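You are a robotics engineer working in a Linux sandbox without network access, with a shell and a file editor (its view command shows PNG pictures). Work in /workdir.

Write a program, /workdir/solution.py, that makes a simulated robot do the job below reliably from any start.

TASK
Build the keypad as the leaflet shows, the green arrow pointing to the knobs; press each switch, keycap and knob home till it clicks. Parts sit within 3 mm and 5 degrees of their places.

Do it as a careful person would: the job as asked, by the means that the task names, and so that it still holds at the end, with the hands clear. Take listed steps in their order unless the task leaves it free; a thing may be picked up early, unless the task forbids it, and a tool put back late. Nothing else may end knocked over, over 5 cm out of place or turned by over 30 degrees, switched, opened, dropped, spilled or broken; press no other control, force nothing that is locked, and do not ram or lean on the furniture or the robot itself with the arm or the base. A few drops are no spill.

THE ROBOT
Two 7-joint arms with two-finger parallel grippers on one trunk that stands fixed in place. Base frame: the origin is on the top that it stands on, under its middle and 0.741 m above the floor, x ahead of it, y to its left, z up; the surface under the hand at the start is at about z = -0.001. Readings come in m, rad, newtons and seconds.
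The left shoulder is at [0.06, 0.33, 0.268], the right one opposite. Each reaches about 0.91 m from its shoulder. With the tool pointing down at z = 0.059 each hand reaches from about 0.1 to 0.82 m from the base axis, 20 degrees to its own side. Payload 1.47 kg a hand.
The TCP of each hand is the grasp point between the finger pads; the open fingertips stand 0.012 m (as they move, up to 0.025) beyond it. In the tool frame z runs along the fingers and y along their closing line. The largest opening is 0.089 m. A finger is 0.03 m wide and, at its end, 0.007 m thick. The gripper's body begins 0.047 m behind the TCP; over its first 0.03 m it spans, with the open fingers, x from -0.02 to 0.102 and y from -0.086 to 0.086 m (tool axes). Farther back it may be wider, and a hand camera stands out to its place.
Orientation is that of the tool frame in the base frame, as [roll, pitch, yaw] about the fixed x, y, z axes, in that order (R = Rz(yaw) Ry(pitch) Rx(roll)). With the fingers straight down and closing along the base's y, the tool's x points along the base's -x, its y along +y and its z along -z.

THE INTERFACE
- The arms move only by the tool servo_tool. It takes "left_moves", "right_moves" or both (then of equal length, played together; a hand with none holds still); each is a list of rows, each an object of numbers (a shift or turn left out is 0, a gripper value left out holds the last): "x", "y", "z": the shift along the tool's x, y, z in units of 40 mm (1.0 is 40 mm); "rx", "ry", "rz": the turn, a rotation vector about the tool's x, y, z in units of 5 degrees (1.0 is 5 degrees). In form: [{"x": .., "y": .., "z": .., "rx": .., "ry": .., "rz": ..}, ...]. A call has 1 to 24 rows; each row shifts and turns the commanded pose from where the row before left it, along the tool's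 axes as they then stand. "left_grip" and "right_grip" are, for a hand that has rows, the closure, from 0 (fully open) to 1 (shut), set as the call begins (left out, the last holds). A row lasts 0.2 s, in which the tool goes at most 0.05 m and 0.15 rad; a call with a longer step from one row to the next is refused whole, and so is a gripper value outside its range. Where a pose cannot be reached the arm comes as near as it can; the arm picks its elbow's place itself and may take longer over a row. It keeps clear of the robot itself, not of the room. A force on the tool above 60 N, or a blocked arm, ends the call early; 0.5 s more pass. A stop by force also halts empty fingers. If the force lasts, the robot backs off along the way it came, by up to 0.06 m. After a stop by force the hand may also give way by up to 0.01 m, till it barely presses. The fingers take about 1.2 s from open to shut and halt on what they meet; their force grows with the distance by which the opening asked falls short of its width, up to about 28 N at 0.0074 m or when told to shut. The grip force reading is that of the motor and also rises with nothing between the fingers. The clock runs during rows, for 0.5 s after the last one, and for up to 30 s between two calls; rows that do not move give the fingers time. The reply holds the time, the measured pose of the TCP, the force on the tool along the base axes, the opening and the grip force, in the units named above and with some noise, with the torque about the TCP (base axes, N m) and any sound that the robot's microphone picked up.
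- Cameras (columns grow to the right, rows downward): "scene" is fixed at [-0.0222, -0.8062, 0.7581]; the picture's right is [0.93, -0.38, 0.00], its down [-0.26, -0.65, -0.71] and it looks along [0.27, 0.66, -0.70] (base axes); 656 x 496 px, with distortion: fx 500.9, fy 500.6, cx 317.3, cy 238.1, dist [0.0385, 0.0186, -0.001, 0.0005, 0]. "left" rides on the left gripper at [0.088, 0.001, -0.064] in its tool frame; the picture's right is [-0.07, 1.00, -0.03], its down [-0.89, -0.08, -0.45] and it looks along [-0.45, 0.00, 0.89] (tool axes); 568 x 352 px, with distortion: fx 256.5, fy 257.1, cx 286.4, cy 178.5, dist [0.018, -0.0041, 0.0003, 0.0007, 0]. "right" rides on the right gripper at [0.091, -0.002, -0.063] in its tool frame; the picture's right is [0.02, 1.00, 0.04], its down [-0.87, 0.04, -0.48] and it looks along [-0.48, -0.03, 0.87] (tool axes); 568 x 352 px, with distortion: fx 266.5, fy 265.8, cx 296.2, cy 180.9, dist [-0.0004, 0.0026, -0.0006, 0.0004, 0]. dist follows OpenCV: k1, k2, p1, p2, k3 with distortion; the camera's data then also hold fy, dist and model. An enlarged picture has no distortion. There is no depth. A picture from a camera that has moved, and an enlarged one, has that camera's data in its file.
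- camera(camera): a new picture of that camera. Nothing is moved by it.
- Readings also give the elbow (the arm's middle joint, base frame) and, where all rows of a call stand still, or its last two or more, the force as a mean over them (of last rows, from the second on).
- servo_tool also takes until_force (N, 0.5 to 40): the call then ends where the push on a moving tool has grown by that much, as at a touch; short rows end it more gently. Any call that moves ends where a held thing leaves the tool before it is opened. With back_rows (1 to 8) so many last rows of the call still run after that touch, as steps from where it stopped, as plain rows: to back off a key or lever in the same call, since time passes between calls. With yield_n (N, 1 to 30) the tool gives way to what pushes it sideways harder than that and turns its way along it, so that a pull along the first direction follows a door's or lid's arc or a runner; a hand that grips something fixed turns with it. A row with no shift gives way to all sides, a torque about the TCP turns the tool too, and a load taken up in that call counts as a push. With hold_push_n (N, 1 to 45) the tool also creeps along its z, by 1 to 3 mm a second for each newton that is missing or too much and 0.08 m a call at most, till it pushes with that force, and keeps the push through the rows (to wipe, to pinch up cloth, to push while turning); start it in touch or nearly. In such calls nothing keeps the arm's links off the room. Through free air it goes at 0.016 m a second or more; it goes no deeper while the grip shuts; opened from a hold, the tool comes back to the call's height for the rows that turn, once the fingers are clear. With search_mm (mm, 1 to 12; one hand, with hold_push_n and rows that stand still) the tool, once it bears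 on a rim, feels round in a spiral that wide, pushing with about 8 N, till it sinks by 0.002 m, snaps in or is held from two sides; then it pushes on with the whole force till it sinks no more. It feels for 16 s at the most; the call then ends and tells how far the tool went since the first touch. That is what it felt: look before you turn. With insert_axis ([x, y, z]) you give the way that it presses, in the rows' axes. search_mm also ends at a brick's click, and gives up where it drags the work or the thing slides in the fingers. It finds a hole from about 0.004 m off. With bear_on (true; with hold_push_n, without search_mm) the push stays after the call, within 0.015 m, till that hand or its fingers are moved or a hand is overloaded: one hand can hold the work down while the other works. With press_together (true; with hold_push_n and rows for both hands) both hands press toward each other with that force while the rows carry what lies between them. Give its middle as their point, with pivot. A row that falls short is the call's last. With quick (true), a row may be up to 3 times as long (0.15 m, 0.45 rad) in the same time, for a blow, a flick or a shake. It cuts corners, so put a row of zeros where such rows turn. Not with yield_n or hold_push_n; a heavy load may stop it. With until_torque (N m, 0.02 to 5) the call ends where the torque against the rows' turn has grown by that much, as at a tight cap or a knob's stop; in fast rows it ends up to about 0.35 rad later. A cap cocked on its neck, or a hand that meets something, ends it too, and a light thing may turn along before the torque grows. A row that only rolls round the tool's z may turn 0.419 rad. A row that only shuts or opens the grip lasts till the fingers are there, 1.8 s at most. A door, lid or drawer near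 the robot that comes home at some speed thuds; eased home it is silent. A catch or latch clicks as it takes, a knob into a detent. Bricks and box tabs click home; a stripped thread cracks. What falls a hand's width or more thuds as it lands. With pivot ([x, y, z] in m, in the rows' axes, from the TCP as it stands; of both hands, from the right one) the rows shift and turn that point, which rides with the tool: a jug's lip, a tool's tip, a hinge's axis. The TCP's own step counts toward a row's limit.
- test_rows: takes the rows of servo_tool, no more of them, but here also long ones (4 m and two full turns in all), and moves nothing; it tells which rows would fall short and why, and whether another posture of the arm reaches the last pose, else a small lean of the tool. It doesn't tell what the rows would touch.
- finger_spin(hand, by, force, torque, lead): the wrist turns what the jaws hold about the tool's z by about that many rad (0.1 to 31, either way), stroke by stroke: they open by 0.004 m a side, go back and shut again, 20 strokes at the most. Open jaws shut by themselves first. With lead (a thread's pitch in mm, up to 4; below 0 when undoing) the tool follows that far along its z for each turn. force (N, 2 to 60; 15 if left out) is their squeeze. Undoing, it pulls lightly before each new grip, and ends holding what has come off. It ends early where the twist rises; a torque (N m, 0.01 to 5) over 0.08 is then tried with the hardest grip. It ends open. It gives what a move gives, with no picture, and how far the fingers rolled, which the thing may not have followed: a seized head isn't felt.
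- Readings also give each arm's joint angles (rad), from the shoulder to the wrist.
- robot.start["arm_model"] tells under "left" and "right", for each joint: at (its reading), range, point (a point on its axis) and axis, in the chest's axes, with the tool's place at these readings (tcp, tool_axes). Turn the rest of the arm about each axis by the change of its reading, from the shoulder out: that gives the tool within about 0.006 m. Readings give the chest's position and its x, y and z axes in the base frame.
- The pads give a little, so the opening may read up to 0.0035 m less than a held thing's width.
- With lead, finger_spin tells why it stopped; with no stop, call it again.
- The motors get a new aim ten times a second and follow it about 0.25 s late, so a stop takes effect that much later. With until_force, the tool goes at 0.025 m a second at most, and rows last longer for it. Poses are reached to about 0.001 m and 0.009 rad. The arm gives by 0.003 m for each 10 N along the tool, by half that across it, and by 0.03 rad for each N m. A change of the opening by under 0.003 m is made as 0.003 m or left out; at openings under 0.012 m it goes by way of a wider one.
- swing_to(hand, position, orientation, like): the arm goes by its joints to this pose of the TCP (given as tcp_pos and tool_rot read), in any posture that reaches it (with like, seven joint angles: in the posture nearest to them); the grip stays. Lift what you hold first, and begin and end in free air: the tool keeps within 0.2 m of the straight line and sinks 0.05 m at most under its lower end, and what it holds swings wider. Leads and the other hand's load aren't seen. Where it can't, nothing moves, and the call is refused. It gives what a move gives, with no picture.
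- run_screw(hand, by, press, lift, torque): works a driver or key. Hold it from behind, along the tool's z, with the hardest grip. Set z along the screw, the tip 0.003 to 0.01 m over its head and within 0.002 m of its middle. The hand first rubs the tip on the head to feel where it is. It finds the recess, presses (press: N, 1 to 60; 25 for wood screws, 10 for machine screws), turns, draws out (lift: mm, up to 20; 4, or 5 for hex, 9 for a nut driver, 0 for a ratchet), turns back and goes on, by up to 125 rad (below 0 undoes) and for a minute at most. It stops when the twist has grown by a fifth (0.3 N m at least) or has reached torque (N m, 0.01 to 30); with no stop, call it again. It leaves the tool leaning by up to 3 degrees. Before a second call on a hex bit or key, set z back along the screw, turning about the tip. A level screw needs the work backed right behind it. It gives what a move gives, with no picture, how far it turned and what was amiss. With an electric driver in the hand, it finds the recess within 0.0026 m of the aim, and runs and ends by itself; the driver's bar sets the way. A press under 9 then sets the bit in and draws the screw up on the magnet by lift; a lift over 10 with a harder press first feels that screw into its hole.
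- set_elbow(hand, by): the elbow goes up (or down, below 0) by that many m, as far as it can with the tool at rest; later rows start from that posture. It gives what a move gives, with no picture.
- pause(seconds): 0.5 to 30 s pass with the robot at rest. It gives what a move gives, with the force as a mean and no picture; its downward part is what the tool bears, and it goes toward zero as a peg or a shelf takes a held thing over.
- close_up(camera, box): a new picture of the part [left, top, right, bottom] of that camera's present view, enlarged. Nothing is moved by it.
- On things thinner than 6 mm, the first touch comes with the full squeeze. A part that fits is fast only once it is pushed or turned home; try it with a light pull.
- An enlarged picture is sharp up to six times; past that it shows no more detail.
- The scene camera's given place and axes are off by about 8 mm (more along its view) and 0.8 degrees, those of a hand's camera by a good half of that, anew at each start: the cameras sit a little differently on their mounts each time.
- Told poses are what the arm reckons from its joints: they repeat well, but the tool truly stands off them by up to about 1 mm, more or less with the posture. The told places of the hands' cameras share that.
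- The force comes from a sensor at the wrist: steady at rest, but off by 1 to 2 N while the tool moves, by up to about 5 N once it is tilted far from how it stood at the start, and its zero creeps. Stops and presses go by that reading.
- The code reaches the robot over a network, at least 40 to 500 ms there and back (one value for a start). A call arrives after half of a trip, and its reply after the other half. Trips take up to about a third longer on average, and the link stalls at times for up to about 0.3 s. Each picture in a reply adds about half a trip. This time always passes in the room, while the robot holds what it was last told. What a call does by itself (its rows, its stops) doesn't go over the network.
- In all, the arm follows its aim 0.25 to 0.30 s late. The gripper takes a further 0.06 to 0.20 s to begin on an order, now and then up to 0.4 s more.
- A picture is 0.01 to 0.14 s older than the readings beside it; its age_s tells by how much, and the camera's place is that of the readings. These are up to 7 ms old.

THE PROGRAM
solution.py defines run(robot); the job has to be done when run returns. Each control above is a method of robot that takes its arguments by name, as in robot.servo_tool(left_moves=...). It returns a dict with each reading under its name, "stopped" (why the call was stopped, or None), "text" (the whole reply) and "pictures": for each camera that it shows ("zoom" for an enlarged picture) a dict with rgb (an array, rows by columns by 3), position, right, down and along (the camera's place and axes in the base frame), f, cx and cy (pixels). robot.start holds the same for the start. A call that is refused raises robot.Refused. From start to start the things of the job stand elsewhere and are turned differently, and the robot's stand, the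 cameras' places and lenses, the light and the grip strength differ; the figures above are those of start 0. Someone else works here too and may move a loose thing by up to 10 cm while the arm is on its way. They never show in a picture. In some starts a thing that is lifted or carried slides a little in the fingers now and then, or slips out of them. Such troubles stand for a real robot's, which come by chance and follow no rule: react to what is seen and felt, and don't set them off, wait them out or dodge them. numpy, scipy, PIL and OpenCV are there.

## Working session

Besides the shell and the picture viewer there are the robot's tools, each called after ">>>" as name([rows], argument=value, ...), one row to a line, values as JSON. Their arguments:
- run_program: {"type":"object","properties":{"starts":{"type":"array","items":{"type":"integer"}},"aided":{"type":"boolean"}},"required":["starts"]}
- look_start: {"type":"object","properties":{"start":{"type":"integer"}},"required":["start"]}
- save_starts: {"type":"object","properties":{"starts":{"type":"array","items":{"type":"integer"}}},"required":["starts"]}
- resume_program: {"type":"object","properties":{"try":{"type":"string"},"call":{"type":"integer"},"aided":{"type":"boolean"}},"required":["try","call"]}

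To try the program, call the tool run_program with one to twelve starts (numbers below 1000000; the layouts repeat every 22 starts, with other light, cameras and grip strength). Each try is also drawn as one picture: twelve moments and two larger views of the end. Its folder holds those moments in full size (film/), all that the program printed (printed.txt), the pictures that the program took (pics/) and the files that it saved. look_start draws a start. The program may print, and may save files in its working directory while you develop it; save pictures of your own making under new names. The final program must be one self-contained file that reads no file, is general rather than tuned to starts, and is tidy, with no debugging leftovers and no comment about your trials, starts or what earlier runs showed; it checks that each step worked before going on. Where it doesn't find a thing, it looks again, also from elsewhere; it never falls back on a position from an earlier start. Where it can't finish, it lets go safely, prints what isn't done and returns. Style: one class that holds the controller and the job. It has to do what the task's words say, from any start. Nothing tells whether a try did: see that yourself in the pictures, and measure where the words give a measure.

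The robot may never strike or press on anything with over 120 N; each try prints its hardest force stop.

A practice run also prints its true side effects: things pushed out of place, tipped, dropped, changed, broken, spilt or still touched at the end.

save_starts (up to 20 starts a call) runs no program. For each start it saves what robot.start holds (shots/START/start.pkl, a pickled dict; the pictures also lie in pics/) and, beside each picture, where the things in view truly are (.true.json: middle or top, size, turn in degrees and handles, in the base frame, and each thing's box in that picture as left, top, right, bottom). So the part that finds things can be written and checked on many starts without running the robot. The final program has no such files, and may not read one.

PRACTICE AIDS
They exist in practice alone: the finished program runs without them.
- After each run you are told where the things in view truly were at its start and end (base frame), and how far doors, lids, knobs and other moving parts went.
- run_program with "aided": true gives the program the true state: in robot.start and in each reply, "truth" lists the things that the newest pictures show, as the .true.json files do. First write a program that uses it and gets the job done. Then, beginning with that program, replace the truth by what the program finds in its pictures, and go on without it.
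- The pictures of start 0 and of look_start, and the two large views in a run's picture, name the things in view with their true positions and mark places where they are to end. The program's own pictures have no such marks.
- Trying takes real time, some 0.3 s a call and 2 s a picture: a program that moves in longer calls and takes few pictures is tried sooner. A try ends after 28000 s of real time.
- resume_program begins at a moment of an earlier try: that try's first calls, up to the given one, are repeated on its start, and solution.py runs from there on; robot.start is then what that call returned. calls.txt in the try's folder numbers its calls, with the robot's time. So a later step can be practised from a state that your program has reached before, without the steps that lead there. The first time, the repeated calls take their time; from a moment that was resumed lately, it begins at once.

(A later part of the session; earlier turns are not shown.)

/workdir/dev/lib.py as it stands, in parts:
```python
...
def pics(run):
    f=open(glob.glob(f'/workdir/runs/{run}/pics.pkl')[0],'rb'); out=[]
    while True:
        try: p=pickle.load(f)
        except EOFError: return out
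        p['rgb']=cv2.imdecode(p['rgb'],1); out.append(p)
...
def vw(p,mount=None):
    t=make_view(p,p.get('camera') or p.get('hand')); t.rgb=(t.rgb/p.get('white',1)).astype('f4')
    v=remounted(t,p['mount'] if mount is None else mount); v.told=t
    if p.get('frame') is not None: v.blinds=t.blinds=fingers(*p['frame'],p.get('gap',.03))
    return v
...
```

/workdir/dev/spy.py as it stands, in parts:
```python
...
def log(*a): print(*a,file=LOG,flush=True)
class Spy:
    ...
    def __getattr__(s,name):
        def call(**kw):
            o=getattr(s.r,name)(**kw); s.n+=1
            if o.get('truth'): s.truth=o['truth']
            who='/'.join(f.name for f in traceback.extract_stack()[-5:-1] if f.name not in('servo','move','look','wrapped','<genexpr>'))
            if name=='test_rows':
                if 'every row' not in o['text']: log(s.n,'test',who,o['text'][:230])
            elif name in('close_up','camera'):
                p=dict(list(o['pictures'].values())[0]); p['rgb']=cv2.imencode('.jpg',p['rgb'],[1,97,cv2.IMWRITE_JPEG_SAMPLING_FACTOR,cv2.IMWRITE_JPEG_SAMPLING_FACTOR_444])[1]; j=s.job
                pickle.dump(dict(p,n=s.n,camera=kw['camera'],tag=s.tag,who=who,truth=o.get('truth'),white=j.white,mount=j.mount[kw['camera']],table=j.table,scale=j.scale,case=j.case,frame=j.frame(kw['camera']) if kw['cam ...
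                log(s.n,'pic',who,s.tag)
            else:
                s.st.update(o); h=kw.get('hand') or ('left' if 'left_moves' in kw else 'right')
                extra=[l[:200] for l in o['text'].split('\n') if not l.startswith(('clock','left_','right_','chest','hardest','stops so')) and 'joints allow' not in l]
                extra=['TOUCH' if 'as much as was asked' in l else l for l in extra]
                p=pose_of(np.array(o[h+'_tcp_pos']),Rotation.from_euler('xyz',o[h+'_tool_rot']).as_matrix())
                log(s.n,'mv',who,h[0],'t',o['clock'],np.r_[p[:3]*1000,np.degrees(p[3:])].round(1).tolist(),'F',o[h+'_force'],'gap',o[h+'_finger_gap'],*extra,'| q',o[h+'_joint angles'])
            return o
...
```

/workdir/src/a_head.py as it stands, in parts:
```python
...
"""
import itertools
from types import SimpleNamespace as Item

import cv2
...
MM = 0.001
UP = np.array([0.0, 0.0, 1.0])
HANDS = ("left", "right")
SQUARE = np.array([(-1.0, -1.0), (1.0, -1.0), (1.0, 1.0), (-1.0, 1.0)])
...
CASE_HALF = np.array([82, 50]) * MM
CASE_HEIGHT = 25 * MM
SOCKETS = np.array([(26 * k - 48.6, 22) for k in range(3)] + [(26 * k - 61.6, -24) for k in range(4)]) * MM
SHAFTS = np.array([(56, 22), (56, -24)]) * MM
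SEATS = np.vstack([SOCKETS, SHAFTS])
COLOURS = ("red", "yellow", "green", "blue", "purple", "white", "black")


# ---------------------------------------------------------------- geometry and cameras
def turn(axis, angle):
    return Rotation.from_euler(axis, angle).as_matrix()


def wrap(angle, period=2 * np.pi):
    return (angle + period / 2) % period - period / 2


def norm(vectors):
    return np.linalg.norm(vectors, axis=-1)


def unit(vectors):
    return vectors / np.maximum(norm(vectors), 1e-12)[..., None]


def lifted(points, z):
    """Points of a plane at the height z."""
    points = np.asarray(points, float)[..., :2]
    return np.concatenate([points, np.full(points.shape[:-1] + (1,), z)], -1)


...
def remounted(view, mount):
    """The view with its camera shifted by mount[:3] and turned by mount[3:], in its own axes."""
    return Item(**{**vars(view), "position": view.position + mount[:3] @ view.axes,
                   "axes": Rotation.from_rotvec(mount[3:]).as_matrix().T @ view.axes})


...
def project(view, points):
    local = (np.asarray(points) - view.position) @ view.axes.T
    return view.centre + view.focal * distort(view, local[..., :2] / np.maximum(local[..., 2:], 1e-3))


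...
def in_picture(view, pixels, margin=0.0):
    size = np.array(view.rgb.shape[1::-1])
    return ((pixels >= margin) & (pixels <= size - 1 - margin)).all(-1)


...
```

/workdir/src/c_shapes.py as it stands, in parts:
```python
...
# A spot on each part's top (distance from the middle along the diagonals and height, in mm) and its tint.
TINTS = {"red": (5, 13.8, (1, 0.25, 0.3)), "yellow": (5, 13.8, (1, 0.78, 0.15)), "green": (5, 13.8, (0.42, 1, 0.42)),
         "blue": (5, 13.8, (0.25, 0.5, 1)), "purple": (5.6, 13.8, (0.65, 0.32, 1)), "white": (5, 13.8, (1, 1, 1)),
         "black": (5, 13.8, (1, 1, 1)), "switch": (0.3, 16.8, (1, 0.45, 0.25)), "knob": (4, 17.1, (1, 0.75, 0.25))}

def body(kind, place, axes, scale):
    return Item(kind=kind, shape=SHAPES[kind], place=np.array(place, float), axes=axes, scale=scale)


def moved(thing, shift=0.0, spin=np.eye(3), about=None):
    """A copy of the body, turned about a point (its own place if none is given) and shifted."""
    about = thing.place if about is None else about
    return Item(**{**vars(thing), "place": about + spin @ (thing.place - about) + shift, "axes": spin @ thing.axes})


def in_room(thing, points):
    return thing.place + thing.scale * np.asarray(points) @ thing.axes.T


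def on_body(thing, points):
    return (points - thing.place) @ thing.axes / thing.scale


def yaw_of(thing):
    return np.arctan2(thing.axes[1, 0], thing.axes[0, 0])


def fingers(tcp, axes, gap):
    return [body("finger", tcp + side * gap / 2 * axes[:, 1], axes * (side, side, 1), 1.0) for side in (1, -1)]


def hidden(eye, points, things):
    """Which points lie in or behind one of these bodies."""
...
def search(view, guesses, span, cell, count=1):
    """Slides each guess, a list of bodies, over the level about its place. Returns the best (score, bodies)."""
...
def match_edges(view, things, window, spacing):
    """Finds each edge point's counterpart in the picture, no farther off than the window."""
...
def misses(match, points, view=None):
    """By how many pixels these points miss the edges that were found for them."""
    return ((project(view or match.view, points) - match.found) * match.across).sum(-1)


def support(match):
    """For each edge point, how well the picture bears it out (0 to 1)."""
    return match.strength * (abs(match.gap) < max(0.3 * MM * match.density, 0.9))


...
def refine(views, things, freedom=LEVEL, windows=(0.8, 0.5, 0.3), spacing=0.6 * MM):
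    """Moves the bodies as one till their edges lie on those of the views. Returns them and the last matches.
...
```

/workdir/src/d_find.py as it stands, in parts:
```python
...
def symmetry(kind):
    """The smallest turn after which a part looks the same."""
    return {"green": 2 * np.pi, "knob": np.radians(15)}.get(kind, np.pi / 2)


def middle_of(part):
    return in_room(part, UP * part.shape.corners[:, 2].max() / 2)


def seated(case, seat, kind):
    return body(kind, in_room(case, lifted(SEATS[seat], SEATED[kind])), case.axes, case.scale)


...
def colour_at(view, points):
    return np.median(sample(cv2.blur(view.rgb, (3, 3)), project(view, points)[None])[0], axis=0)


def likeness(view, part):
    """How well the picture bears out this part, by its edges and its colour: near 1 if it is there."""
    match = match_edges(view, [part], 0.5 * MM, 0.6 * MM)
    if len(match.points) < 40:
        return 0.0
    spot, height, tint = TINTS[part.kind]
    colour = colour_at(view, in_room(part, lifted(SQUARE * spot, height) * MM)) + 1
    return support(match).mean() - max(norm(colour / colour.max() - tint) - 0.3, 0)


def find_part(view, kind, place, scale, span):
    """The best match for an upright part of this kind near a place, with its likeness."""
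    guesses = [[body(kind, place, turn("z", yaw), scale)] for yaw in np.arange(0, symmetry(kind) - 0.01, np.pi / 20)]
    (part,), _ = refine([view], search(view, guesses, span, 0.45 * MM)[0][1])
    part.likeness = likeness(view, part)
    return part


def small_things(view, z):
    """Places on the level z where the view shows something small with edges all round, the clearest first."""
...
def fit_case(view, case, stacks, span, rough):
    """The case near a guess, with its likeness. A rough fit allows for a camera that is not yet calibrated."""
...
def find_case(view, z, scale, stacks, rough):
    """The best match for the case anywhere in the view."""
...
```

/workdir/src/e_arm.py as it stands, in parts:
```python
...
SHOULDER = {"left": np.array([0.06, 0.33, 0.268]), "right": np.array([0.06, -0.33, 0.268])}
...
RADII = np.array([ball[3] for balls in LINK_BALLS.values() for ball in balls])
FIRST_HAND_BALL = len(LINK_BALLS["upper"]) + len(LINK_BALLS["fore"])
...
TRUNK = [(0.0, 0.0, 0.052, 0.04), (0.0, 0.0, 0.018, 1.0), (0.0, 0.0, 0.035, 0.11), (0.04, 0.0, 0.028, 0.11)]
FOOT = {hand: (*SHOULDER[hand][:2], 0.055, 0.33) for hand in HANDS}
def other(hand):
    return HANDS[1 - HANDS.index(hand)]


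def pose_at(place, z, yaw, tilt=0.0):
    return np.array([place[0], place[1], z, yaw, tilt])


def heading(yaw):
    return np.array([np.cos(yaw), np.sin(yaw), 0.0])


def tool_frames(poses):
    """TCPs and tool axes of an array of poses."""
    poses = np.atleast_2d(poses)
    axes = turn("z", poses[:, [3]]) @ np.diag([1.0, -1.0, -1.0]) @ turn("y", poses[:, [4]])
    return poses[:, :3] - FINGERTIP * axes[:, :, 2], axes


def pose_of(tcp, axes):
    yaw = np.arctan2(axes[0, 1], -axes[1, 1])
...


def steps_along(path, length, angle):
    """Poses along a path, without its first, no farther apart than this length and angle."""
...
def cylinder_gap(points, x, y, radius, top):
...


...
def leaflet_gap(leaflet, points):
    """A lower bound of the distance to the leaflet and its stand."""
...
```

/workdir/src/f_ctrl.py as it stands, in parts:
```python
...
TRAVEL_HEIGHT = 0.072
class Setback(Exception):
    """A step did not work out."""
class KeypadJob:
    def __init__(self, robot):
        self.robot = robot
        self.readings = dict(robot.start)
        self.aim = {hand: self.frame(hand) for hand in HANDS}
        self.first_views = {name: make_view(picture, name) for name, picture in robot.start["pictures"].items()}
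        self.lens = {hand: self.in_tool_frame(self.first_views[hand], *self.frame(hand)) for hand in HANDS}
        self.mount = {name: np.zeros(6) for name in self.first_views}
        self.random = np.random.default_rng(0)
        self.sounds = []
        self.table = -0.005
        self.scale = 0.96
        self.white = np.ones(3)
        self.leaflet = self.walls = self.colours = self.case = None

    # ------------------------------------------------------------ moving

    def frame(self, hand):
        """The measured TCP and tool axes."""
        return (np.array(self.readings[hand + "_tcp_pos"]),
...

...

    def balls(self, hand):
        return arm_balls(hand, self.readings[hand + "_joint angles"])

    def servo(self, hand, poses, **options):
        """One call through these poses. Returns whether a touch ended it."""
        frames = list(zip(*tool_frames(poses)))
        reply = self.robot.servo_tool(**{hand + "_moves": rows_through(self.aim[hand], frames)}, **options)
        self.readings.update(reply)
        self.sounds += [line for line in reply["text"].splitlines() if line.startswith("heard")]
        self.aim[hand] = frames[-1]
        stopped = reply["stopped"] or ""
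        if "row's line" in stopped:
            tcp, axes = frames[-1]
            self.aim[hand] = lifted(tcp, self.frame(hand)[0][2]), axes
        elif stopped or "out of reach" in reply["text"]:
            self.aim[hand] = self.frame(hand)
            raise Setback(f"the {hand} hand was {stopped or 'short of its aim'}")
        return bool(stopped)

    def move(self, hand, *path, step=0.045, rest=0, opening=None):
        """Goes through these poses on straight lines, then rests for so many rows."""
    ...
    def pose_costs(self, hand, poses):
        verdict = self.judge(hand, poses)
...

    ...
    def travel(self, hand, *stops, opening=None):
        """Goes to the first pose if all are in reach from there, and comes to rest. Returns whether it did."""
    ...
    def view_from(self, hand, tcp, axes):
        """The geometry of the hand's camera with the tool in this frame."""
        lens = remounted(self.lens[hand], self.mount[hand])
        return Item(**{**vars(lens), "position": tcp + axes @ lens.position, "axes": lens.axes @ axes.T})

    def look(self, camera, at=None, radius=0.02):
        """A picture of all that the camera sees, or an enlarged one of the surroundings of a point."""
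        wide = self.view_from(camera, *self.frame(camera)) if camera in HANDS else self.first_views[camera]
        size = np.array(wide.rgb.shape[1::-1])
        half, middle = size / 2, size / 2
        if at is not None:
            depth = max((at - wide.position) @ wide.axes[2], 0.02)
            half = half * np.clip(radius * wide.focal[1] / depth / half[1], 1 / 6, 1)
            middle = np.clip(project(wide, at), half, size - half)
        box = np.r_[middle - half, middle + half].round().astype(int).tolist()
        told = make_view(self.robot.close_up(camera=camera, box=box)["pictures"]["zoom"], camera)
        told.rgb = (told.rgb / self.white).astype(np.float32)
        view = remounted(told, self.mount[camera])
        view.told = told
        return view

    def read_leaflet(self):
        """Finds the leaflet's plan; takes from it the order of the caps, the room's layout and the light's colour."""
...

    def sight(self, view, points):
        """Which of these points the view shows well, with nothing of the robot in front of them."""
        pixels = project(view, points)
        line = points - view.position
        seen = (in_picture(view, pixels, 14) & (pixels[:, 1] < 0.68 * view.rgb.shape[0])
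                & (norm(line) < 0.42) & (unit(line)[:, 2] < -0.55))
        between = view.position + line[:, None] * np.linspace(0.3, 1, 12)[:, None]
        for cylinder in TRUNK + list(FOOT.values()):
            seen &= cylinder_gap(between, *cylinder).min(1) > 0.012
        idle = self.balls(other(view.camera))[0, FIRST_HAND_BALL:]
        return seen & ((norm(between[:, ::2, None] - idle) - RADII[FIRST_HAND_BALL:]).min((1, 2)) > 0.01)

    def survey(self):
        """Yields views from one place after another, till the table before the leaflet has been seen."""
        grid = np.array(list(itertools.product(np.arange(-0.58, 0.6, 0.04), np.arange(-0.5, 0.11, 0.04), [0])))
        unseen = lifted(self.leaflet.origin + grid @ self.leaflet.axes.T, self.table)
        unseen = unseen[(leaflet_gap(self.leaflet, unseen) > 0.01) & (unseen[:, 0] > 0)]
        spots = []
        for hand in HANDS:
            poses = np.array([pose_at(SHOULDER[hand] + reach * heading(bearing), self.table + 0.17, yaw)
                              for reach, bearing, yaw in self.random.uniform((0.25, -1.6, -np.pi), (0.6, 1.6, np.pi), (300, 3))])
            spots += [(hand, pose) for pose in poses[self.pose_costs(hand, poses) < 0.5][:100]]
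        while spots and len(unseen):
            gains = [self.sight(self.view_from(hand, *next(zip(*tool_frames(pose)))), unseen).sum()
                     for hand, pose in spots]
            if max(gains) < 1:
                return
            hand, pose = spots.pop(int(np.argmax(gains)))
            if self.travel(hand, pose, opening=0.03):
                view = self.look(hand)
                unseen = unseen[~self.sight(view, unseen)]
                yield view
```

View /workdir/view/a.png

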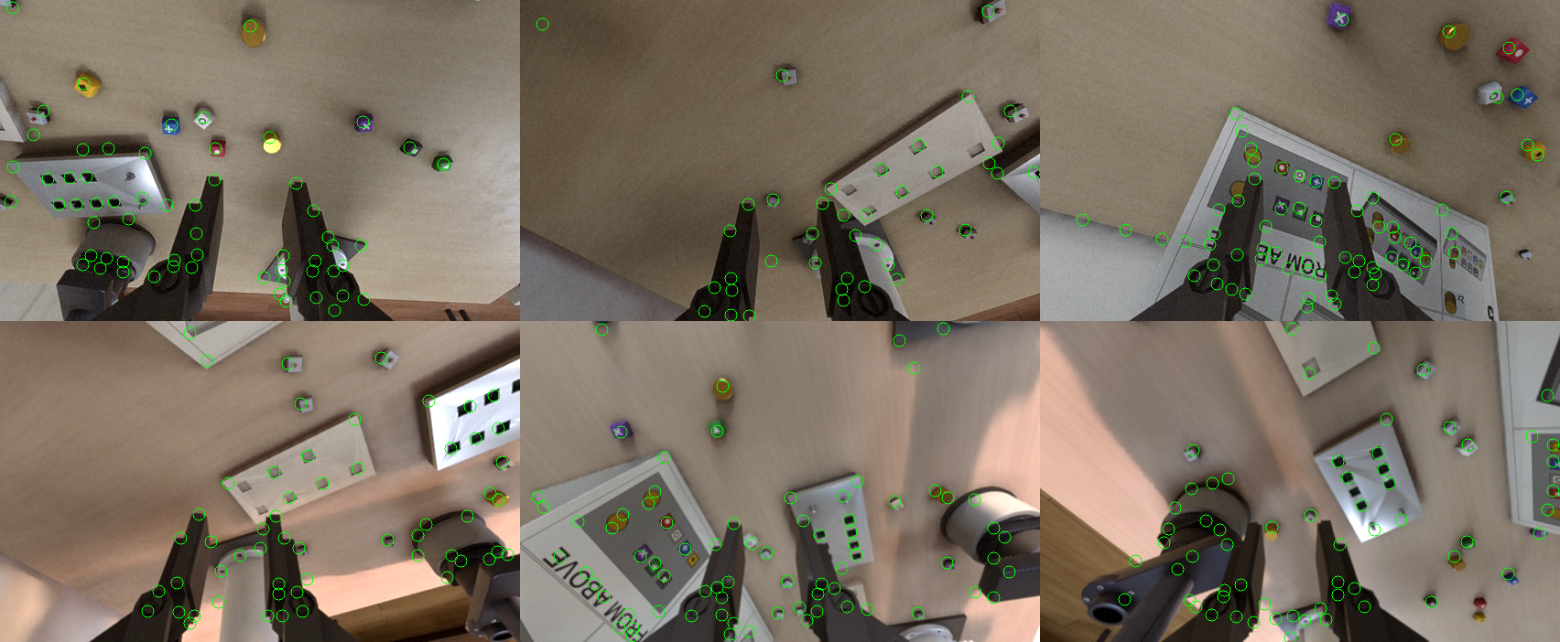

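```bash
cd /workdir && cat > dev/t_id.py <<'EOF'
exec(open('dev/lib.py').read())
def kind_of(n): return 'switch' if 'switch' in n else 'knob' if 'knob' in n else n.split()[0]
rng=np.random.default_rng(0); ims=[]
for r in('009_start7','009_start15'):
    for p in pics(r):
        v=vw(p)
        if not isinstance(p['tag'],tuple) or p['tag'][0]!='far': continue
        k=kind_of(p['tag'][1]); pl=lifted(p['tag'][2]+rng.normal(0,.002,3),-.005); t0=time.time()
        q=find_part(v,k,pl,.96,.015); spot,height,tint=TINTS[k]; c=colour_at(v,in_room(q,lifted(SQUARE*spot,height)*MM))
        (q2,),m=refine([v],[q],np.vstack([LEVEL,np.r_[.04*(q.place-v.position),0,0,0]]))
        print(k,'%.2f sup %.2f -> %.2f'%(q.likeness,support(match_edges(v,[q],.5e-3,.6e-3)).mean(),support(m[0]).mean()),'yaw %.1f'%np.degrees(wrap(yaw_of(q2)-np.radians(p['tag'][3]),np.pi/2)),'size %.3f'%(norm(q2.place-v.position)/norm(q.place-v.position)),(c/c.max()).round(2),int(c.max()))
EOF
python3 -W ignore dev/t_id.py
```

```text
black 0.60 sup 0.60 -> 0.71 yaw 1.5 size 0.980 [0.94 0.92 1.  ] 55
green 0.46 sup 0.51 -> 0.67 yaw 1.9 size 0.976 [0.62 1.   0.7 ] 128
switch 0.61 sup 0.61 -> 0.61 yaw -0.4 size 0.999 [1.   0.46 0.29] 144
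purple 0.62 sup 0.62 -> 0.94 yaw 0.5 size 0.958 [0.67 0.46 1.  ] 116
yellow 0.47 sup 0.47 -> 0.94 yaw -0.4 size 0.948 [1.   0.79 0.22] 193
blue 0.54 sup 0.54 -> 0.97 yaw -0.1 size 0.952 [0.31 0.56 1.  ] 152
white 0.53 sup 0.53 -> 0.91 yaw -0.4 size 0.949 [0.95 0.97 1.  ] 177
red 0.72 sup 0.72 -> 0.96 yaw 1.1 size 0.961 [1.   0.37 0.47] 148
knob 0.52 sup 0.55 -> 0.72 yaw 27.8 size 0.971 [1.   0.92 0.53] 248
switch 0.69 sup 0.69 -> 0.81 yaw 0.3 size 0.983 [1.   0.48 0.35] 119
switch 0.74 sup 0.74 -> 0.98 yaw -0.4 size 0.980 [1.   0.43 0.26] 114
switch 0.85 sup 0.85 -> 0.94 yaw 0.3 size 0.979 [1.   0.42 0.23] 91
switch 0.42 sup 0.42 -> 0.59 yaw -0.4 size 1.004 [1.   0.44 0.26] 136
switch 0.73 sup 0.73 -> 0.85 yaw -0.0 size 0.979 [1.   0.41 0.25] 75
switch 0.73 sup 0.73 -> 0.74 yaw -0.3 size 1.013 [1.   0.47 0.31] 144
switch 0.91 sup 0.91 -> 0.97 yaw 0.2 size 1.016 [1.   0.51 0.33] 119
switch 0.76 sup 0.76 -> 0.92 yaw 0.6 size 1.016 [1.   0.55 0.4 ] 126
switch 0.87 sup 0.87 -> 0.88 yaw 0.3 size 1.013 [1.   0.52 0.35] 115
black 0.51 sup 0.51 -> 0.95 yaw 0.1 size 1.059 [1.   0.91 0.97] 36
green 0.38 sup 0.38 -> 0.90 yaw -0.4 size 1.053 [0.43 1.   0.54] 97
yellow 0.49 sup 0.49 -> 0.94 yaw -0.2 size 1.055 [1.   0.87 0.27] 133
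blue 0.42 sup 0.42 -> 0.93 yaw -0.2 size 1.053 [0.27 0.49 1.  ] 134
red 0.46 sup 0.46 -> 0.93 yaw 0.4 size 1.059 [1.   0.34 0.35] 116
switch 0.48 sup 0.48 -> 0.85 yaw -0.3 size 1.050 [1.   0.5  0.28] 144
purple 0.41 sup 0.41 -> 0.96 yaw -0.2 size 1.056 [0.66 0.38 1.  ] 96
knob 0.44 sup 0.44 -> 0.56 yaw 11.0 size 1.026 [1.   0.72 0.27] 83
switch 0.55 sup 0.58 -> 0.65 yaw -0.3 size 0.999 [1.   0.61 0.54] 123
white 0.46 sup 0.46 -> 0.77 yaw 0.3 size 1.045 [0.92 0.97 1.  ] 156
switch 0.46 sup 0.46 -> 0.53 yaw 3.2 size 1.014 [1.   0.53 0.33] 122
switch 0.66 sup 0.66 -> 0.90 yaw -0.6 size 1.025 [1.   0.5  0.33] 139
```

```bash
cd /workdir && python3 - <<'EOF'
s=open('src/d_find.py').read()
a=s.index('def likeness('); b=s.index('def find_part')
s=s[:a]+'''def likeness(view, part):
    """How well the picture bears out this part, by its outline, its mark and its colour: near 1 if it is there."""
    match = match_edges(view, [part], 0.5 * MM, 0.6 * MM)
    if len(match.points) < 40:
        return 0.0
    on_mark = norm(on_body(part, match.points)[:, :2]) < 5.5 * MM
    shares = [support(match)[group].mean() for group in (on_mark, ~on_mark) if group.sum() > 5]
    spot, height, tint = TINTS[part.kind]
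    colour = colour_at(view, in_room(part, lifted(SQUARE * spot, height) * MM)) + 1
    return (min(shares) + np.mean(shares)) / 2 - max(norm(colour / colour.max() - tint) - 0.3, 0)


'''+s[b:]
s=s.replace("np.pi / 20)]\n    (part,), _ = refine([view], search(view, guesses, span, 0.45 * MM)[0][1])","np.pi / 24)]\n    (part,), _ = refine([view], search(view, guesses, span, 0.6 * MM)[0][1])")
s+='''

def fit_mount(sightings, plate_height=None):
    """How a hand's camera sits on its mount, from pairs of (the case as one view showed it, its edges there).

    Returns the mount, the case, and the largest shift that a single view needed to agree with the others.
    """
    first = sightings[0][0]

    def case_of(x):
        return body("plate", first.place + x[6:9], turn("z", yaw_of(first) + x[9]), first.scale + x[10])

    def errors(x):
        case, jitters = case_of(x), x[11:].reshape(-1, 6)
        terms = [match.strength / 0.3 * misses(match, in_room(case, on_body(seen, match.points)),
                                               remounted(match.view.told, x[:6] + jitter))
                 for (seen, match), jitter in zip(sightings, jitters)]
        height = 0.0 if plate_height is None else (case.place[2] - plate_height) / (0.1 * MM)
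        return np.concatenate([*terms, *(jitters / np.repeat([0.15 * MM, 0.0005], 3)),
                               x[:6] / np.repeat([5 * MM, 0.01], 3), [height, (case.scale - 0.96) / 0.04]])

    x = least_squares(errors, np.zeros(11 + 6 * len(sightings)), x_scale=MM).x
    return x[:6], case_of(x), norm(x[11:].reshape(-1, 6)[:, :3]).max()
'''
open('src/d_find.py','w').write(s)
s=open('src/c_shapes.py').read()
s=s.replace("(1, 0.25, 0.3)","(1, 0.33, 0.38)").replace("(1, 0.78, 0.15)","(1, 0.82, 0.22)").replace("(0.42, 1, 0.42)","(0.5, 1, 0.55)").replace("(0.25, 0.5, 1)","(0.28, 0.52, 1)").replace("(0.65, 0.32, 1)","(0.66, 0.4, 1)").replace("(1, 0.45, 0.25)","(1, 0.48, 0.3)").replace("(1, 0.75, 0.25)","(1, 0.78, 0.3)")
open('src/c_shapes.py','w').write(s)
s=open('src/f_ctrl.py').read()
s=s.replace('''        view = remounted(told, self.mount[camera])
''','''        if camera in HANDS:
            told.blinds = fingers(*self.frame(camera), self.gap(camera))
        view = remounted(told, self.mount[camera])
''')
s=s.replace('''    def balls(self, hand):''','''    def gap(self, hand):
        return self.readings[hand + "_finger_gap"]

    def push(self, hand):
        return self.readings[hand + "_force"][2]

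    def balls(self, hand):''')
s=s.replace('''self.colours = self.case = None
''','''self.colours = self.case = None
        self.plate = {}
        self.held = dict.fromkeys(HANDS)
        self.parts = []
        self.stacks = [["hole"] for _ in SOCKETS] + [["shaft"] for _ in SHAFTS]
''')
s=s.replace('''        self.sounds = []
''','''        self.clicks = 0
''').replace('''self.sounds += [line for line in reply["text"].splitlines() if line.startswith("heard")]''','''self.clicks += any(line.startswith("heard") and ("snap" in line or "click" in line)
                           for line in reply["text"].splitlines())''')
s=s.replace('''"axes": lens.axes @ axes.T})''','''"axes": lens.axes @ axes.T,
                       "blinds": fingers(tcp, axes, 0.02)})''')
a=s.index('    def sight(')
s=s[:a]+'''    def sight(self, view, points):
        """Which of these points the view shows well, with nothing of the robot in front of them."""
        line = points - view.position
        seen = (in_picture(view, project(view, points), 18) & (norm(line) < 0.48) & (unit(line)[:, 2] < -0.55)
                & ~hidden(view.position, points, view.blinds))
        between = view.position + line[:, None] * np.linspace(0.3, 1, 12)[:, None]
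        seen &= leaflet_gap(self.leaflet, between).min(1) > 0
        for cylinder in TRUNK + list(FOOT.values()):
            seen &= cylinder_gap(between, *cylinder).min(1) > 0.012
        idle = self.balls(other(view.camera))[0, FIRST_HAND_BALL:]
        return seen & ((norm(between[:, ::2, None] - idle) - RADII[FIRST_HAND_BALL:]).min((1, 2)) > 0.01)

    def survey(self, hands=HANDS):
        """Yields views from one place after another, each showing what has so far been seen least."""
        grid = np.array(list(itertools.product(np.arange(-0.62, 0.64, 0.04), np.arange(-0.54, 0.15, 0.04), [0])))
        cells = lifted(self.leaflet.origin + grid @ self.leaflet.axes.T, self.table)
        interest = np.exp(-0.5 * norm((grid[:, :2] - (0, -0.18)) / (0.3, 0.17)) ** 2) * (cells[:, 0] > -0.03)
        spots, sights = [], []
        for hand in hands:
            poses = np.array([pose_at(SHOULDER[hand] + reach * heading(bearing), self.table + 0.2, yaw) for reach, bearing, yaw
                              in self.random.uniform((0.22, -1.7, -np.pi), (0.6, 1.7, np.pi), (400, 3))])
            for pose in poses[self.pose_costs(hand, poses) < 0.5][:100]:
                spots.append((hand, pose))
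                sights.append(self.sight(self.view_from(hand, *next(zip(*tool_frames(pose)))), cells))
        for _ in range(min(len(spots), 18)):
            best = np.argmax(sights @ interest)
            sights.pop(best)
            hand, pose = spots.pop(best)
            if self.travel(hand, pose, opening=None if self.held[hand] else 0.0):
                view = self.look(hand)
                interest[self.sight(view, cells)] *= 0.12
                yield view
'''
open('src/f_ctrl.py','w').write(s)
EOF
cat > src/g_job.py <<'EOF'

    # ------------------------------------------------------------ the case

    def spot_case(self, view, span=8 * MM):
        """The case in this view, looked for first where it last was; or None."""
        rough = view.camera not in self.plate
        z = self.plate.get(view.camera, self.table + CASE_HEIGHT * self.scale)
        case = self.case and fit_case(view, body("plate", lifted(self.case.place, z), turn("z", yaw_of(self.case)), self.scale),
                                      self.stacks, span, rough)
        if not case or case.likeness < 0.62:
            case = find_case(view, z, self.scale, self.stacks, rough)
            if case.likeness < 0.62 or case.seen < 5:
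                return None
        self.case = case
        return case

    def seek_case(self, first_views=()):
        if not any(self.spot_case(view) for view in itertools.chain(first_views, self.survey())):
            raise Setback("the case is nowhere to be seen")

    def sight_case(self, hand):
        """Looks at the empty sockets from all the sides that the hand can reach, high and low by turns."""
        sightings = []
        bearing = np.arctan2(*(self.case.place - SHOULDER[hand])[1::-1])
        rolls = np.radians([-150, -90, -30, 30, 90, 150]) * (-1 if wrap(self.pose(hand)[3] - bearing) > 0 else 1)
        for yaw in bearing + rolls:
            height, back = ((0.075, 0.03), (0.14, 0.0))[len(sightings) % 3 == 1]
            middle = in_room(self.case, lifted(SOCKETS.mean(0), 0)) - back * heading(yaw)
            poses = np.array([pose_at(middle + side * heading(yaw + np.pi / 2), self.table + height + lift, yaw)
                              for lift in (0, 0.05) for side in (0, -0.04, 0.04)])
            if not self.travel(hand, poses[np.argmin(self.pose_costs(hand, poses) + 0.1 * np.arange(6))], opening=0.0):
                continue
            view, before = self.look(hand), self.case
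            case = self.spot_case(view, 20 * MM)
            if not case or norm((case.place - before.place)[:2]) > 30 * MM:
                raise Setback("the case is not where it was")
            holes = [seated(case, seat, "hole") for seat in range(len(SOCKETS))]
            sightings.append((case, match_edges(view, holes, 0.7 * MM, 1.5 * MM)))
        if len(sightings) < 3:
            raise Setback(f"the {hand} hand can't get round the case")
        return sightings

    def calibrate(self, hand):
        """Measures the hand's camera on the case, by sight and by a light touch on the plate."""
        sightings = self.sight_case(hand)
        _, case, disagreement = fit_mount(sightings)
        if disagreement > 0.6 * MM:
            raise Setback("the views of the case disagree")
        poses = np.array([pose_at(in_room(case, (x, 0, 0)), case.place[2], yaw_of(case) + yaw)
                          for x in (0.0, 0.03, -0.05) for yaw in np.arange(8) * np.pi / 4])
        for pose in poses[np.argsort(self.pose_costs(hand, poses) + 0.1 * abs(wrap(poses[:, 3] - self.pose(hand)[3])))[:8]]:
            if self.travel(hand, self.above(pose), pose):
                self.move(hand, raised(pose, 0.016), rest=1)
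                touched = self.feel(hand, raised(pose, -0.014), 1.5 * MM)
                if touched:
                    self.lower(hand, raised(self.pose(hand), -2 * MM), 3.0, 0.7 * MM)
                height = self.pose(hand)[2]
                self.rise(hand)
                if touched:
                    self.mount[hand], self.case, _ = fit_mount(sightings, height)
                    self.plate[hand], self.scale = height, self.case.scale
                    self.table = np.mean(list(self.plate.values())) - CASE_HEIGHT * self.scale
                    return
        raise Setback(f"the {hand} hand did not touch the plate")

    # ------------------------------------------------------------ touching

    def above(self, pose):
        return np.r_[pose[:2], self.table + TRAVEL_HEIGHT, pose[3:]]

    def rise(self, hand):
        self.move(hand, self.above(self.pose(hand)), step=0.02, rest=2)

    def set_opening(self, hand, opening):
        self.move(hand, pose_of(*self.aim[hand]), rest=1, opening=opening)

    def feel(self, hand, goal, step=5 * MM):
        """Goes straight to a pose, but stops at a touch. Returns whether it did."""
        start = pose_of(*self.aim[hand])
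        start[3] = goal[3] - wrap(goal[3] - start[3])
        poses = steps_along([start, goal], step, 0.05)
        return any(self.servo(hand, part, until_force=4.0) for part in np.array_split(poses, -(-len(poses) // 24)))

    def lower(self, hand, goal, force, step=1.5 * MM, unloaded=None):
        """Sinks step by step toward a pose, steering by the measured one, till it is there, a part clicks
        or the push reaches this force. Returns the push."""
        unloaded = self.push(hand) if unloaded is None else unloaded
        clicks = self.clicks
        for _ in range(40):
            error = goal - self.pose(hand)
            if error[2] > -0.3 * MM or self.clicks > clicks or self.push(hand) - unloaded >= force:
                break
            aim = pose_of(*self.aim[hand]) + (*0.8 * error[:2], max(error[2], -step), *0.5 * wrap(error[3:]))
            self.servo(hand, [aim])
        return self.push(hand) - unloaded

    # ------------------------------------------------------------ the loose parts

    def missing(self):
        """The kinds of the parts that are neither fitted nor known to lie somewhere."""
        known = [part.kind for part in self.parts + list(filter(None, self.held.values()))]
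        return Counter(NEEDED) - Counter(known + [kind for stack in self.stacks for kind in stack])

    def take_stock(self, view, dismissed):
        """Adds the parts that this view shows. Spots that turn out to be something else are added to dismissed."""
        spots = small_things(view, self.table + 8 * MM)
        zoom = None
        for spot in spots[self.sight(view, spots)]:
            if (not self.missing() or (abs(on_body(self.case, spot)[:2]) < CASE_HALF + 8 * MM).all()
                    or hidden(view.position, spot[None], [body("case", self.case.place, self.case.axes, self.scale)])[0]
                    or any(norm(spot - middle_of(part)) < 20 * MM for part in self.parts)
                    or sum(norm(spot - known) < 10 * MM for known in dismissed) > 1):
                continue
            if not zoom or not in_picture(zoom, project(zoom, spot + lifted(SQUARE, 0) * 18 * MM)).all():
                zoom = self.look(view.camera, spot, 0.035)
            part = max((find_part(zoom, kind, lifted(spot, self.table), self.scale, 14 * MM) for kind in self.missing()),
                       key=lambda part: part.likeness)
            if part.likeness > 0.66 and all(norm(part.place - known.place) > 12 * MM for known in self.parts):
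                self.parts.append(part)
            else:
                dismissed.append(spot)

    def seek_parts(self):
        dismissed = []
        for view in self.survey(self.plate):
            self.take_stock(view, dismissed)
            if not self.missing():
                return

    def pick(self, hand, part, pose):
        """Takes the part, over which the hand hovers, with the fingertips at this pose."""
        view = self.look(hand, middle_of(part), 0.022)
        seen = find_part(view, part.kind, part.place, self.scale, 8 * MM)
        self.parts = [known for known in self.parts if known is not part]
        if seen.likeness < 0.6:
            raise Setback(f"the {part.kind} is not where it was")
        pose = pose + (*(seen.place - part.place), wrap(yaw_of(seen) - yaw_of(part), symmetry(part.kind)), 0)
        if self.feel(hand, raised(pose, 2 * MM)):
            raise Setback(f"something is in the way of the {part.kind}")
        self.lower(hand, pose, 3.0, 2.5 * MM)
        self.set_opening(hand, 0.0)
        tcp, axes = self.frame(hand)
        square = wrap(self.pose(hand)[3] - yaw_of(seen), min(symmetry(part.kind), np.pi / 2))
        gripped = moved(seen, axes[:, 1] * ((tcp - seen.place) @ axes[:, 1]), turn("z", square))
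        freedom = np.array([np.r_[unit(seen.place - view.position) * MM, 0, 0, 0], np.r_[axes[:, 1] * MM, 0, 0, 0],
                            np.r_[0, 0, 0, UP * 0.02]])
        (gripped,), _ = refine([self.look(hand, middle_of(gripped), 0.018)], [gripped], freedom)
        self.hold(hand, gripped)
        self.rise(hand)

    def hold(self, hand, part):
        tcp, axes = self.frame(hand)
        self.held[hand] = moved(part, -tcp, axes.T, tcp)

    def carried(self, hand):
        tcp, axes = self.frame(hand)
        return moved(self.held[hand], tcp, axes, np.zeros(3))

    def pose_for(self, hand, place, yaw):
        """The upright pose that brings the foot of the held part to a place."""
        (tcp,), (axes,) = tool_frames(pose_at((0, 0), 0, yaw))
        return np.r_[place - tcp - axes @ self.held[hand].place, yaw, 0]
EOF
python3 - <<'EOF'
s=open('/workdir/src/e_arm.py').read()
s=s.replace('''def heading(yaw):''','''def raised(pose, by):
    return pose + (0, 0, by, 0, 0)


def heading(yaw):''')
open('/workdir/src/e_arm.py','w').write(s)
s=open('/workdir/src/a_head.py').read()
s=s.replace("import itertools\n","import itertools\nfrom collections import Counter\n").replace('''"white", "black")
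''','''"white", "black")
NEEDED = ("switch",) * len(SOCKETS) + COLOURS + ("knob",) * len(SHAFTS)
''')
open('/workdir/src/a_head.py','w').write(s)
s=open('/workdir/dev/spy.py').read()
s=s.replace("case=j.case,","case=j.case and (j.case.place,j.case.axes),gap=j.gap(kw['camera']) if kw['camera']!='scene' else 0,held=(lambda b:b and (b.kind,b.place,b.axes))(j.held.get(kw['camera'])),").replace("fitted=getattr(j,'fitted',None)","stacks=j.stacks")
s+='''
def _wrap(name,fmt):
    f=globals()[name]
    def wrapped(*a,**k):
        o=f(*a,**k); t=fmt(o,*a)
        if t: log('  #',name,t)
        return o
    globals()[name]=wrapped
def _b(b): return '%s %s yaw %.1f'%(b.kind,(b.place*1000).round(2).tolist(),np.degrees(yaw_of(b)))
_wrap('find_part',lambda o,*a:o.likeness>.45 and _b(o)+' like %.2f'%o.likeness)
_wrap('fit_case',lambda o,*a:_b(o)+' like %.2f seen %d'%(o.likeness,o.seen))
_wrap('fit_mount',lambda o,*a:'%s %s s %.4f dis %.2f n %d'%((o[0]*1000).round(2).tolist(),_b(o[1]),o[1].scale,o[2]*1000,len(a[0])))
'''
open('/workdir/dev/spy.py','w').write(s)
EOF
cat > dev/phys.py <<'EOF'
def run(robot):
    r=Spy(robot); j=r.job=KeypadJob(r)
    j.read_leaflet(); log('leaflet',j.leaflet.origin,j.colours,j.white)
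    j.seek_case([j.first_views[h] for h in HANDS])
    for h in HANDS: j.calibrate(h)
    j.seek_parts(); log('PARTS',[_b(p) for p in j.parts],j.missing())
    plan=[(k,'switch',g,(0,0)) for k,g in enumerate((3.5,3.5,9,9,9,9,5.5))]+[(k,c,2,o) for k,(c,o) in enumerate(zip(j.colours,((0,0),(0,0),(.6,0),(0,1),(1.4,0),(0,2),(-2.5,0))))]+[(7,'knob',4,(0,0)),(8,'knob',4,(1.2,0))]
    for seat,kind,g,off in plan:
      try:
        log('STEP',seat,kind,g,off); opts=[]
        for part in j.parts:
            if part.kind!=kind: continue
            for h in HANDS:
                for k in range(4):
                    p=pose_at(part.place,j.table+g*MM,yaw_of(part)+k*np.pi/2)
                    opts.append((j.pose_costs(h,np.array([p,j.above(p)])).max()+norm(part.place-SHOULDER[h])+.05*abs(wrap(p[3]-j.pose(h)[3])),h,part,p))
        for c,h,part,p in sorted(opts,key=lambda o:o[0])[:8]:
            if j.travel(h,j.above(p),p,opening=.028 if kind=='knob' else .024): break
        else: log('NOPICK'); continue
        j.pick(h,part,p); log('HELD',_b(j.held[h]),j.gap(h))
        tgt=lambda y:j.pose_for(h,seated(j.case,seat,kind).place+j.case.axes@lifted(off,0)*MM,yaw_of(j.case)+y)
        for y in sorted((0,np.pi),key=lambda y:j.pose_costs(h,tgt(y))[0]+.05*abs(wrap(tgt(y)[3]-j.pose(h)[3]))):
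            if j.travel(h,j.above(tgt(y)),tgt(y)): break
        else: log('NOPLACE'); return
        j.spot_case(j.look(h)); goal=tgt(y); up={'switch':.011,'knob':.014}.get(kind,.011)
        j.feel(h,raised(goal,up+.003)); j.lower(h,raised(goal,up),3); j.move(h,pose_of(*j.aim[h]),rest=1)
        b=j.carried(h); v=j.look(h,middle_of(b),.018); ax=j.frame(h)[1]
        (b2,),m=refine([v],[b],np.array([np.r_[ax[:,0]*.002,0,0,0],np.r_[ax[:,1]*.0005,0,0,0],np.r_[ax[:,2]*.002,0,0,0],np.r_[0,0,0,ax[:,1]*.05],np.r_[0,0,0,ax[:,0]*.02]]))
        log('INHAND',((b2.place-b.place)@ax*1000).round(2),np.degrees(Rotation.from_matrix(b2.axes@b.axes.T).as_rotvec()@ax).round(1),'like %.2f %.2f'%(likeness(v,b),likeness(v,b2)))
        v=j.look(h); v.blinds=v.blinds+[b]; fit_case(v,j.case,j.stacks,.003,False)
        log('GOAL',(goal[:3]*1000).round(2)); f0=j.push(h); n=j.clicks
        j.lower(h,raised(goal,-.006),8 if kind=='switch' and g<6 else 30,1*MM); log('RESULT click',j.clicks-n,'foot over plate %.2f'%(on_body(j.case,j.carried(h).place)[2]*1000))
        j.move(h,j.pose(h)); j.set_opening(h,j.gap(h)+.007); j.held[h]=None; j.rise(h); j.stacks[seat].append(kind)
        sp=seated(j.case,seat,kind)
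        if j.clicks==n:
            j.look(h,middle_of(sp),.025); j.spot_case(j.look(h)); sp=seated(j.case,seat,kind)
            if kind=='switch':
                j.set_opening(h,0); top=pose_at(sp.place,2*middle_of(sp)[2]-sp.place[2],goal[3]); j.feel(h,raised(top,.006)); j.lower(h,raised(top,-.006),30,1*MM)
                log('RESULT2 click',j.clicks-n,'top over plate %.2f'%(on_body(j.case,j.pose(h)[:3])[2]*1000)); j.rise(h)
        v=j.look(h,middle_of(sp),.025); j.spot_case(j.look(h)); sp=seated(j.case,seat,kind)
        q=find_part(v,kind,sp.place,j.scale,.006); log('SEEN',((q.place-sp.place)@j.frame(h)[1]*1000).round(2))
      except Setback as e:
        log('SETBACK',e); j.rise(h)
EOF
cat src/*.py dev/spy.py dev/phys.py > solution.py && python3 -m pyflakes solution.py 2>/dev/null; python3 -c "import ast;ast.parse(open('/workdir/solution.py').read())"
```

```text
(no output)
```

>>> run_program(starts=[13], aided=true)

```text
start 13: the program ran to its end; ended at 1052 s after 746 calls; force stops 0; side effects: none; picture: runs/010_start13/film.png
truly, at the start (base frame, m): keypad case middle [0.34, -0.14, 0.013], turned 125.0 degrees; key switch middle [0.489, 0.116, 0.003], turned -111.0 degrees; black keycap middle [0.304, -0.369, 0.002], turned 78.0 degrees; key switch middle [0.495, 0.221, 0.003], turned -116.0 degrees; green keycap middle [0.22, -0.504, 0.002], turned 57.0 degrees; key switch middle [0.163, 0.006, 0.003], turned 36.0 degrees; white keycap middle [0.112, -0.21, 0.002], turned 47.0 degrees; key switch middle [0.186, -0.188, 0.003], turned 52.0 degrees; yellow keycap middle [0.263, -0.269, 0.002], turned 95.0 degrees; key switch middle [0.409, 0.264, 0.003], turned 73.0 degrees; purple keycap middle [0.432, -0.447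, 0.002], turned -77.0 degrees; key switch middle [0.447, 0.08, 0.003], turned 52.0 degrees; blue keycap middle [0.365, -0.284, 0.002], turned 94.0 degrees; key switch middle [0.186, 0.059, 0.003], turned 174.0 degrees; red keycap middle [0.367, -0.324, 0.002], turned 151.0 degrees; brass knob middle [0.297, -0.288, 0.003], turned -91.0 degrees
truly, at the end (base frame, m): keypad case middle [0.343, -0.146, 0.013], turned 124.0 degrees; key switch middle [0.381, -0.161, 0.02], turned -146.0 degrees; black keycap middle [0.368, -0.185, 0.024], turned 117.0 degrees; key switch middle [0.394, -0.182, 0.02], turned -146.0 degrees; green keycap middle [0.338, -0.176, 0.03], turned 34.0 degrees; key switch middle [0.338, -0.176, 0.02], turned 34.0 degrees; white keycap middle [0.112, -0.21, 0.002], turned 47.0 degrees; key switch middle [0.353, -0.119, 0.023], turned 9.0 degrees; yellow keycap middle [0.426, -0.241, 0.003], turned -24.0 degrees; key switch middle [0.324, -0.155, 0.02], turned 34.0 degrees; purple keycap middle [0.381, -0.161, 0.031], turned -65.0 degrees; key switch middle [0.367, -0.141, 0.02], turned 124.0 degrees; blue keycap middle [0.353, -0.152, 0.026], turned 125.0 degrees; key switch middle [0.352, -0.196, 0.02], turned 34.0 degrees; red keycap middle [0.357, -0.131, 0.028], turned 123.0 degrees; brass knob middle [0.297, -0.115, 0.028], turned -53.0 degrees
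```

```bash
cd /workdir; L=runs/010_start13/log.txt; grep -E "fit_mount|PARTS|STEP|HELD|INHAND|RESULT|SEEN|SETBACK|NOP|leaflet" $L | cut -c1-200; grep -c pic $L; grep -n PARTS $L | cut -c1-10; grep "calibrate" $L | grep -E "feel|lower" | cut -d'|' -f1 | cut -c1-150
```

```text
1 pic <module>/run/read_leaflet 
2 pic <module>/run/read_leaflet 
3 pic <module>/run/read_leaflet 
leaflet [ 0.4999 -0.2087  0.    ] ['black', 'green', 'white', 'yellow', 'purple', 'blue', 'red'] [1.1323 0.9925 0.8752]
  # fit_mount [-0.59, 4.46, 1.51, 6.03, 3.73, -0.06] plate [340.09, -140.59, 18.48] yaw 124.6 s 0.9343 dis 0.28 n 6
  # fit_mount [-0.56, 3.96, 2.35, 6.03, 3.71, -0.04] plate [340.09, -140.58, 17.5] yaw 124.6 s 0.9343 dis 0.28 n 6
  # fit_mount [-3.28, 2.3, 1.6, -6.01, -4.1, 0.35] plate [340.84, -140.18, 20.91] yaw 124.9 s 0.9269 dis 0.19 n 6
  # fit_mount [-3.15, 0.65, 4.21, -6.03, -4.0, 0.2] plate [340.83, -140.17, 17.8] yaw 124.9 s 0.9270 dis 0.19 n 6
PARTS ['red [366.31, -323.82, -5.53] yaw 60.9', 'knob [297.37, -288.05, -5.53] yaw 4.2', 'black [304.42, -368.76, -5.53] yaw 78.4', 'blue [364.95, -283.84, -5.53] yaw 4.4', 'yellow [262.7, -268.71, -5
STEP 0 switch 3.5 (0, 0)
HELD switch [0.73, 0.12, 27.43] yaw -0.5 0.0144
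INHAND [ 0.67 -0.35 -0.01] [0.  1.4 0. ] like 0.31 0.89
RESULT click 0 foot over plate -2.30
RESULT2 click 1 top over plate 10.68
SEEN [-0.62  0.39 -0.  ]
STEP 1 switch 3.5 (0, 0)
HELD switch [1.76, -0.18, 27.17] yaw -90.2 0.0144
INHAND [ 0.43 -0.38 -0.39] [0.2 0.8 0. ] like 0.48 0.82
RESULT click 0 foot over plate -2.45
RESULT2 click 1 top over plate 10.57
SEEN [-0.58  0.4  -0.  ]
STEP 2 switch 9 (0, 0)
HELD switch [0.39, -0.16, 32.57] yaw -90.3 0.0128
INHAND [ 0.69 -0.02 -0.56] [0.3 1.5 0. ] like 0.82 0.89
RESULT click 1 foot over plate -7.19
SEEN [-0.55  0.4  -0.  ]
STEP 3 switch 9 (0, 0)
HELD switch [-0.11, 0.0, 33.01] yaw -90.1 0.0128
INHAND [ 0.81 -0.6  -0.83] [0.6 1.2 0. ] like 0.34 0.86
RESULT click 1 foot over plate -7.13
SEEN [-0.57  0.01 -0.  ]
STEP 4 switch 9 (0, 0)
HELD switch [0.28, -0.06, 32.21] yaw -90.2 0.0128
INHAND [ 0.71 -0.64 -0.2 ] [0.7 1.3 0. ] like 0.47 0.87
RESULT click 1 foot over plate -6.59
SEEN [-0.74 -0.05  0.  ]
STEP 5 switch 9 (0, 0)
HELD switch [-3.31, 0.18, 32.85] yaw -179.7 0.0128
INHAND [ 1.34 -0.66 -1.22] [0.4 0.5 0. ] like 0.52 0.89
RESULT click 0 foot over plate -1.57
RESULT2 click 1 top over plate 9.28
SEEN [-1.11 -0.3  -0.  ]
STEP 6 switch 5.5 (0, 0)
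HELD switch [0.6, -0.33, 29.03] yaw -90.1 0.0144
INHAND [ 0.33 -0.05  0.41] [ 0.7  1.6 -0. ] like 0.60 0.86
RESULT click 0 foot over plate -4.14
RESULT2 click 0 top over plate 14.78
SEEN [ 3.15 -0.58  0.03]
STEP 0 black 2 (0, 0)
HELD black [-0.25, 0.18, 26.78] yaw -179.5 0.0168
INHAND [ 0.28 -0.19 -0.41] [0.3 0.7 0. ] like 0.49 0.70
RESULT click 0 foot over plate 8.33
SEEN [-4.33 -4.1  -0.02]
STEP 1 green 2 (0, 0)
HELD green [-0.19, 0.16, 27.0] yaw -89.7 0.0168
INHAND [ 0.44 -0.29 -0.31] [0.3 0.8 0. ] like 0.83 0.99
RESULT click 1 foot over plate 4.64
SEEN [-2.34 -0.17  0.  ]
STEP 2 white 2 (0.6, 0)
SETBACK the left hand was short of its aim
STEP 3 yellow 2 (0, 1)
HELD yellow [0.44, -0.2, 25.41] yaw -0.1 0.0168
INHAND [ 0.73  0.07 -0.56] [-0.1 -0.3  0. ] like 0.98 0.98
RESULT click 0 foot over plate 10.24
SEEN [-4.19  2.3   0.02]
STEP 4 purple 2 (1.4, 0)
HELD purple [-0.22, -0.08, 26.87] yaw -90.3 0.0168
INHAND [ 0.93  0.27 -0.59] [ 0.4 -0.1 -0. ] like 0.53 0.93
RESULT click 0 foot over plate 12.01
SEEN [-3.41 -0.92 -0.02]
STEP 5 blue 2 (0, 2)
HELD blue [-1.94, -0.02, 27.52] yaw -90.2 0.0168
INHAND [ 0.98  0.14 -0.51] [ 0.3  0.7 -0. ] like 0.78 0.99
RESULT click 0 foot over plate 7.96
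SEEN [ 8.13 -1.66 -0.02]
STEP 6 red 2 (-2.5, 0)
HELD red [1.11, 0.11, 26.87] yaw -89.6 0.0168
INHAND [ 0.33 -0.46 -0.12] [0.3 1.1 0. ] like 0.65 0.97
RESULT click 0 foot over plate 12.97
SEEN [-0.71  1.72  0.  ]
STEP 7 knob 4 (0, 0)
HELD knob [-0.25, 0.3, 29.25] yaw -90.1 0.0204
INHAND [ 0.61 -0.23 -0.38] [ 0. -0. -0.] like 0.80 0.99
RESULT click 1 foot over plate 0.60
SEEN [ 1.25 -0.76 -0.  ]
STEP 8 knob 4 (1.2, 0)
NOPICK
219
120:PARTS 
25 mv calibrate/feel l t 39.8 [324.5, -117.0, 17.6, 79.7, -0.0] F [0.2, 0.0, 0.3] gap 0.0 TOUCH 
26 mv run/calibrate/lower l t 41.0 [324.5, -117.0, 17.6, 79.7, -0.0] F [-0.4, 0.8, 2.6] gap 0.0 
27 mv run/calibrate/lower l t 42.1 [324.5, -117.0, 17.5, 79.7, -0.0] F [-0.5, 0.9, 2.6] gap 0.0 
28 mv run/calibrate/lower l t 43.4 [324.5, -117.0, 17.5, 79.7, -0.0] F [-1.5, 1.8, 4.7] gap 0.0 
53 mv calibrate/feel r t 86.0 [340.4, -140.2, 17.9, -100.2, 0.0] F [-0.1, -0.5, 0.5] gap 0.0 TOUCH 
54 mv run/calibrate/lower r t 87.2 [340.6, -140.1, 17.8, -100.2, 0.0] F [-0.9, -1.1, 2.7] gap 0.0 
55 mv run/calibrate/lower r t 88.3 [340.6, -140.1, 17.8, -100.2, 0.0] F [-1.0, -1.2, 2.9] gap 0.0 
56 mv run/calibrate/lower r t 89.5 [340.6, -140.1, 17.8, -100.2, 0.0] F [-1.9, -1.6, 5.5] gap 0.0 
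```

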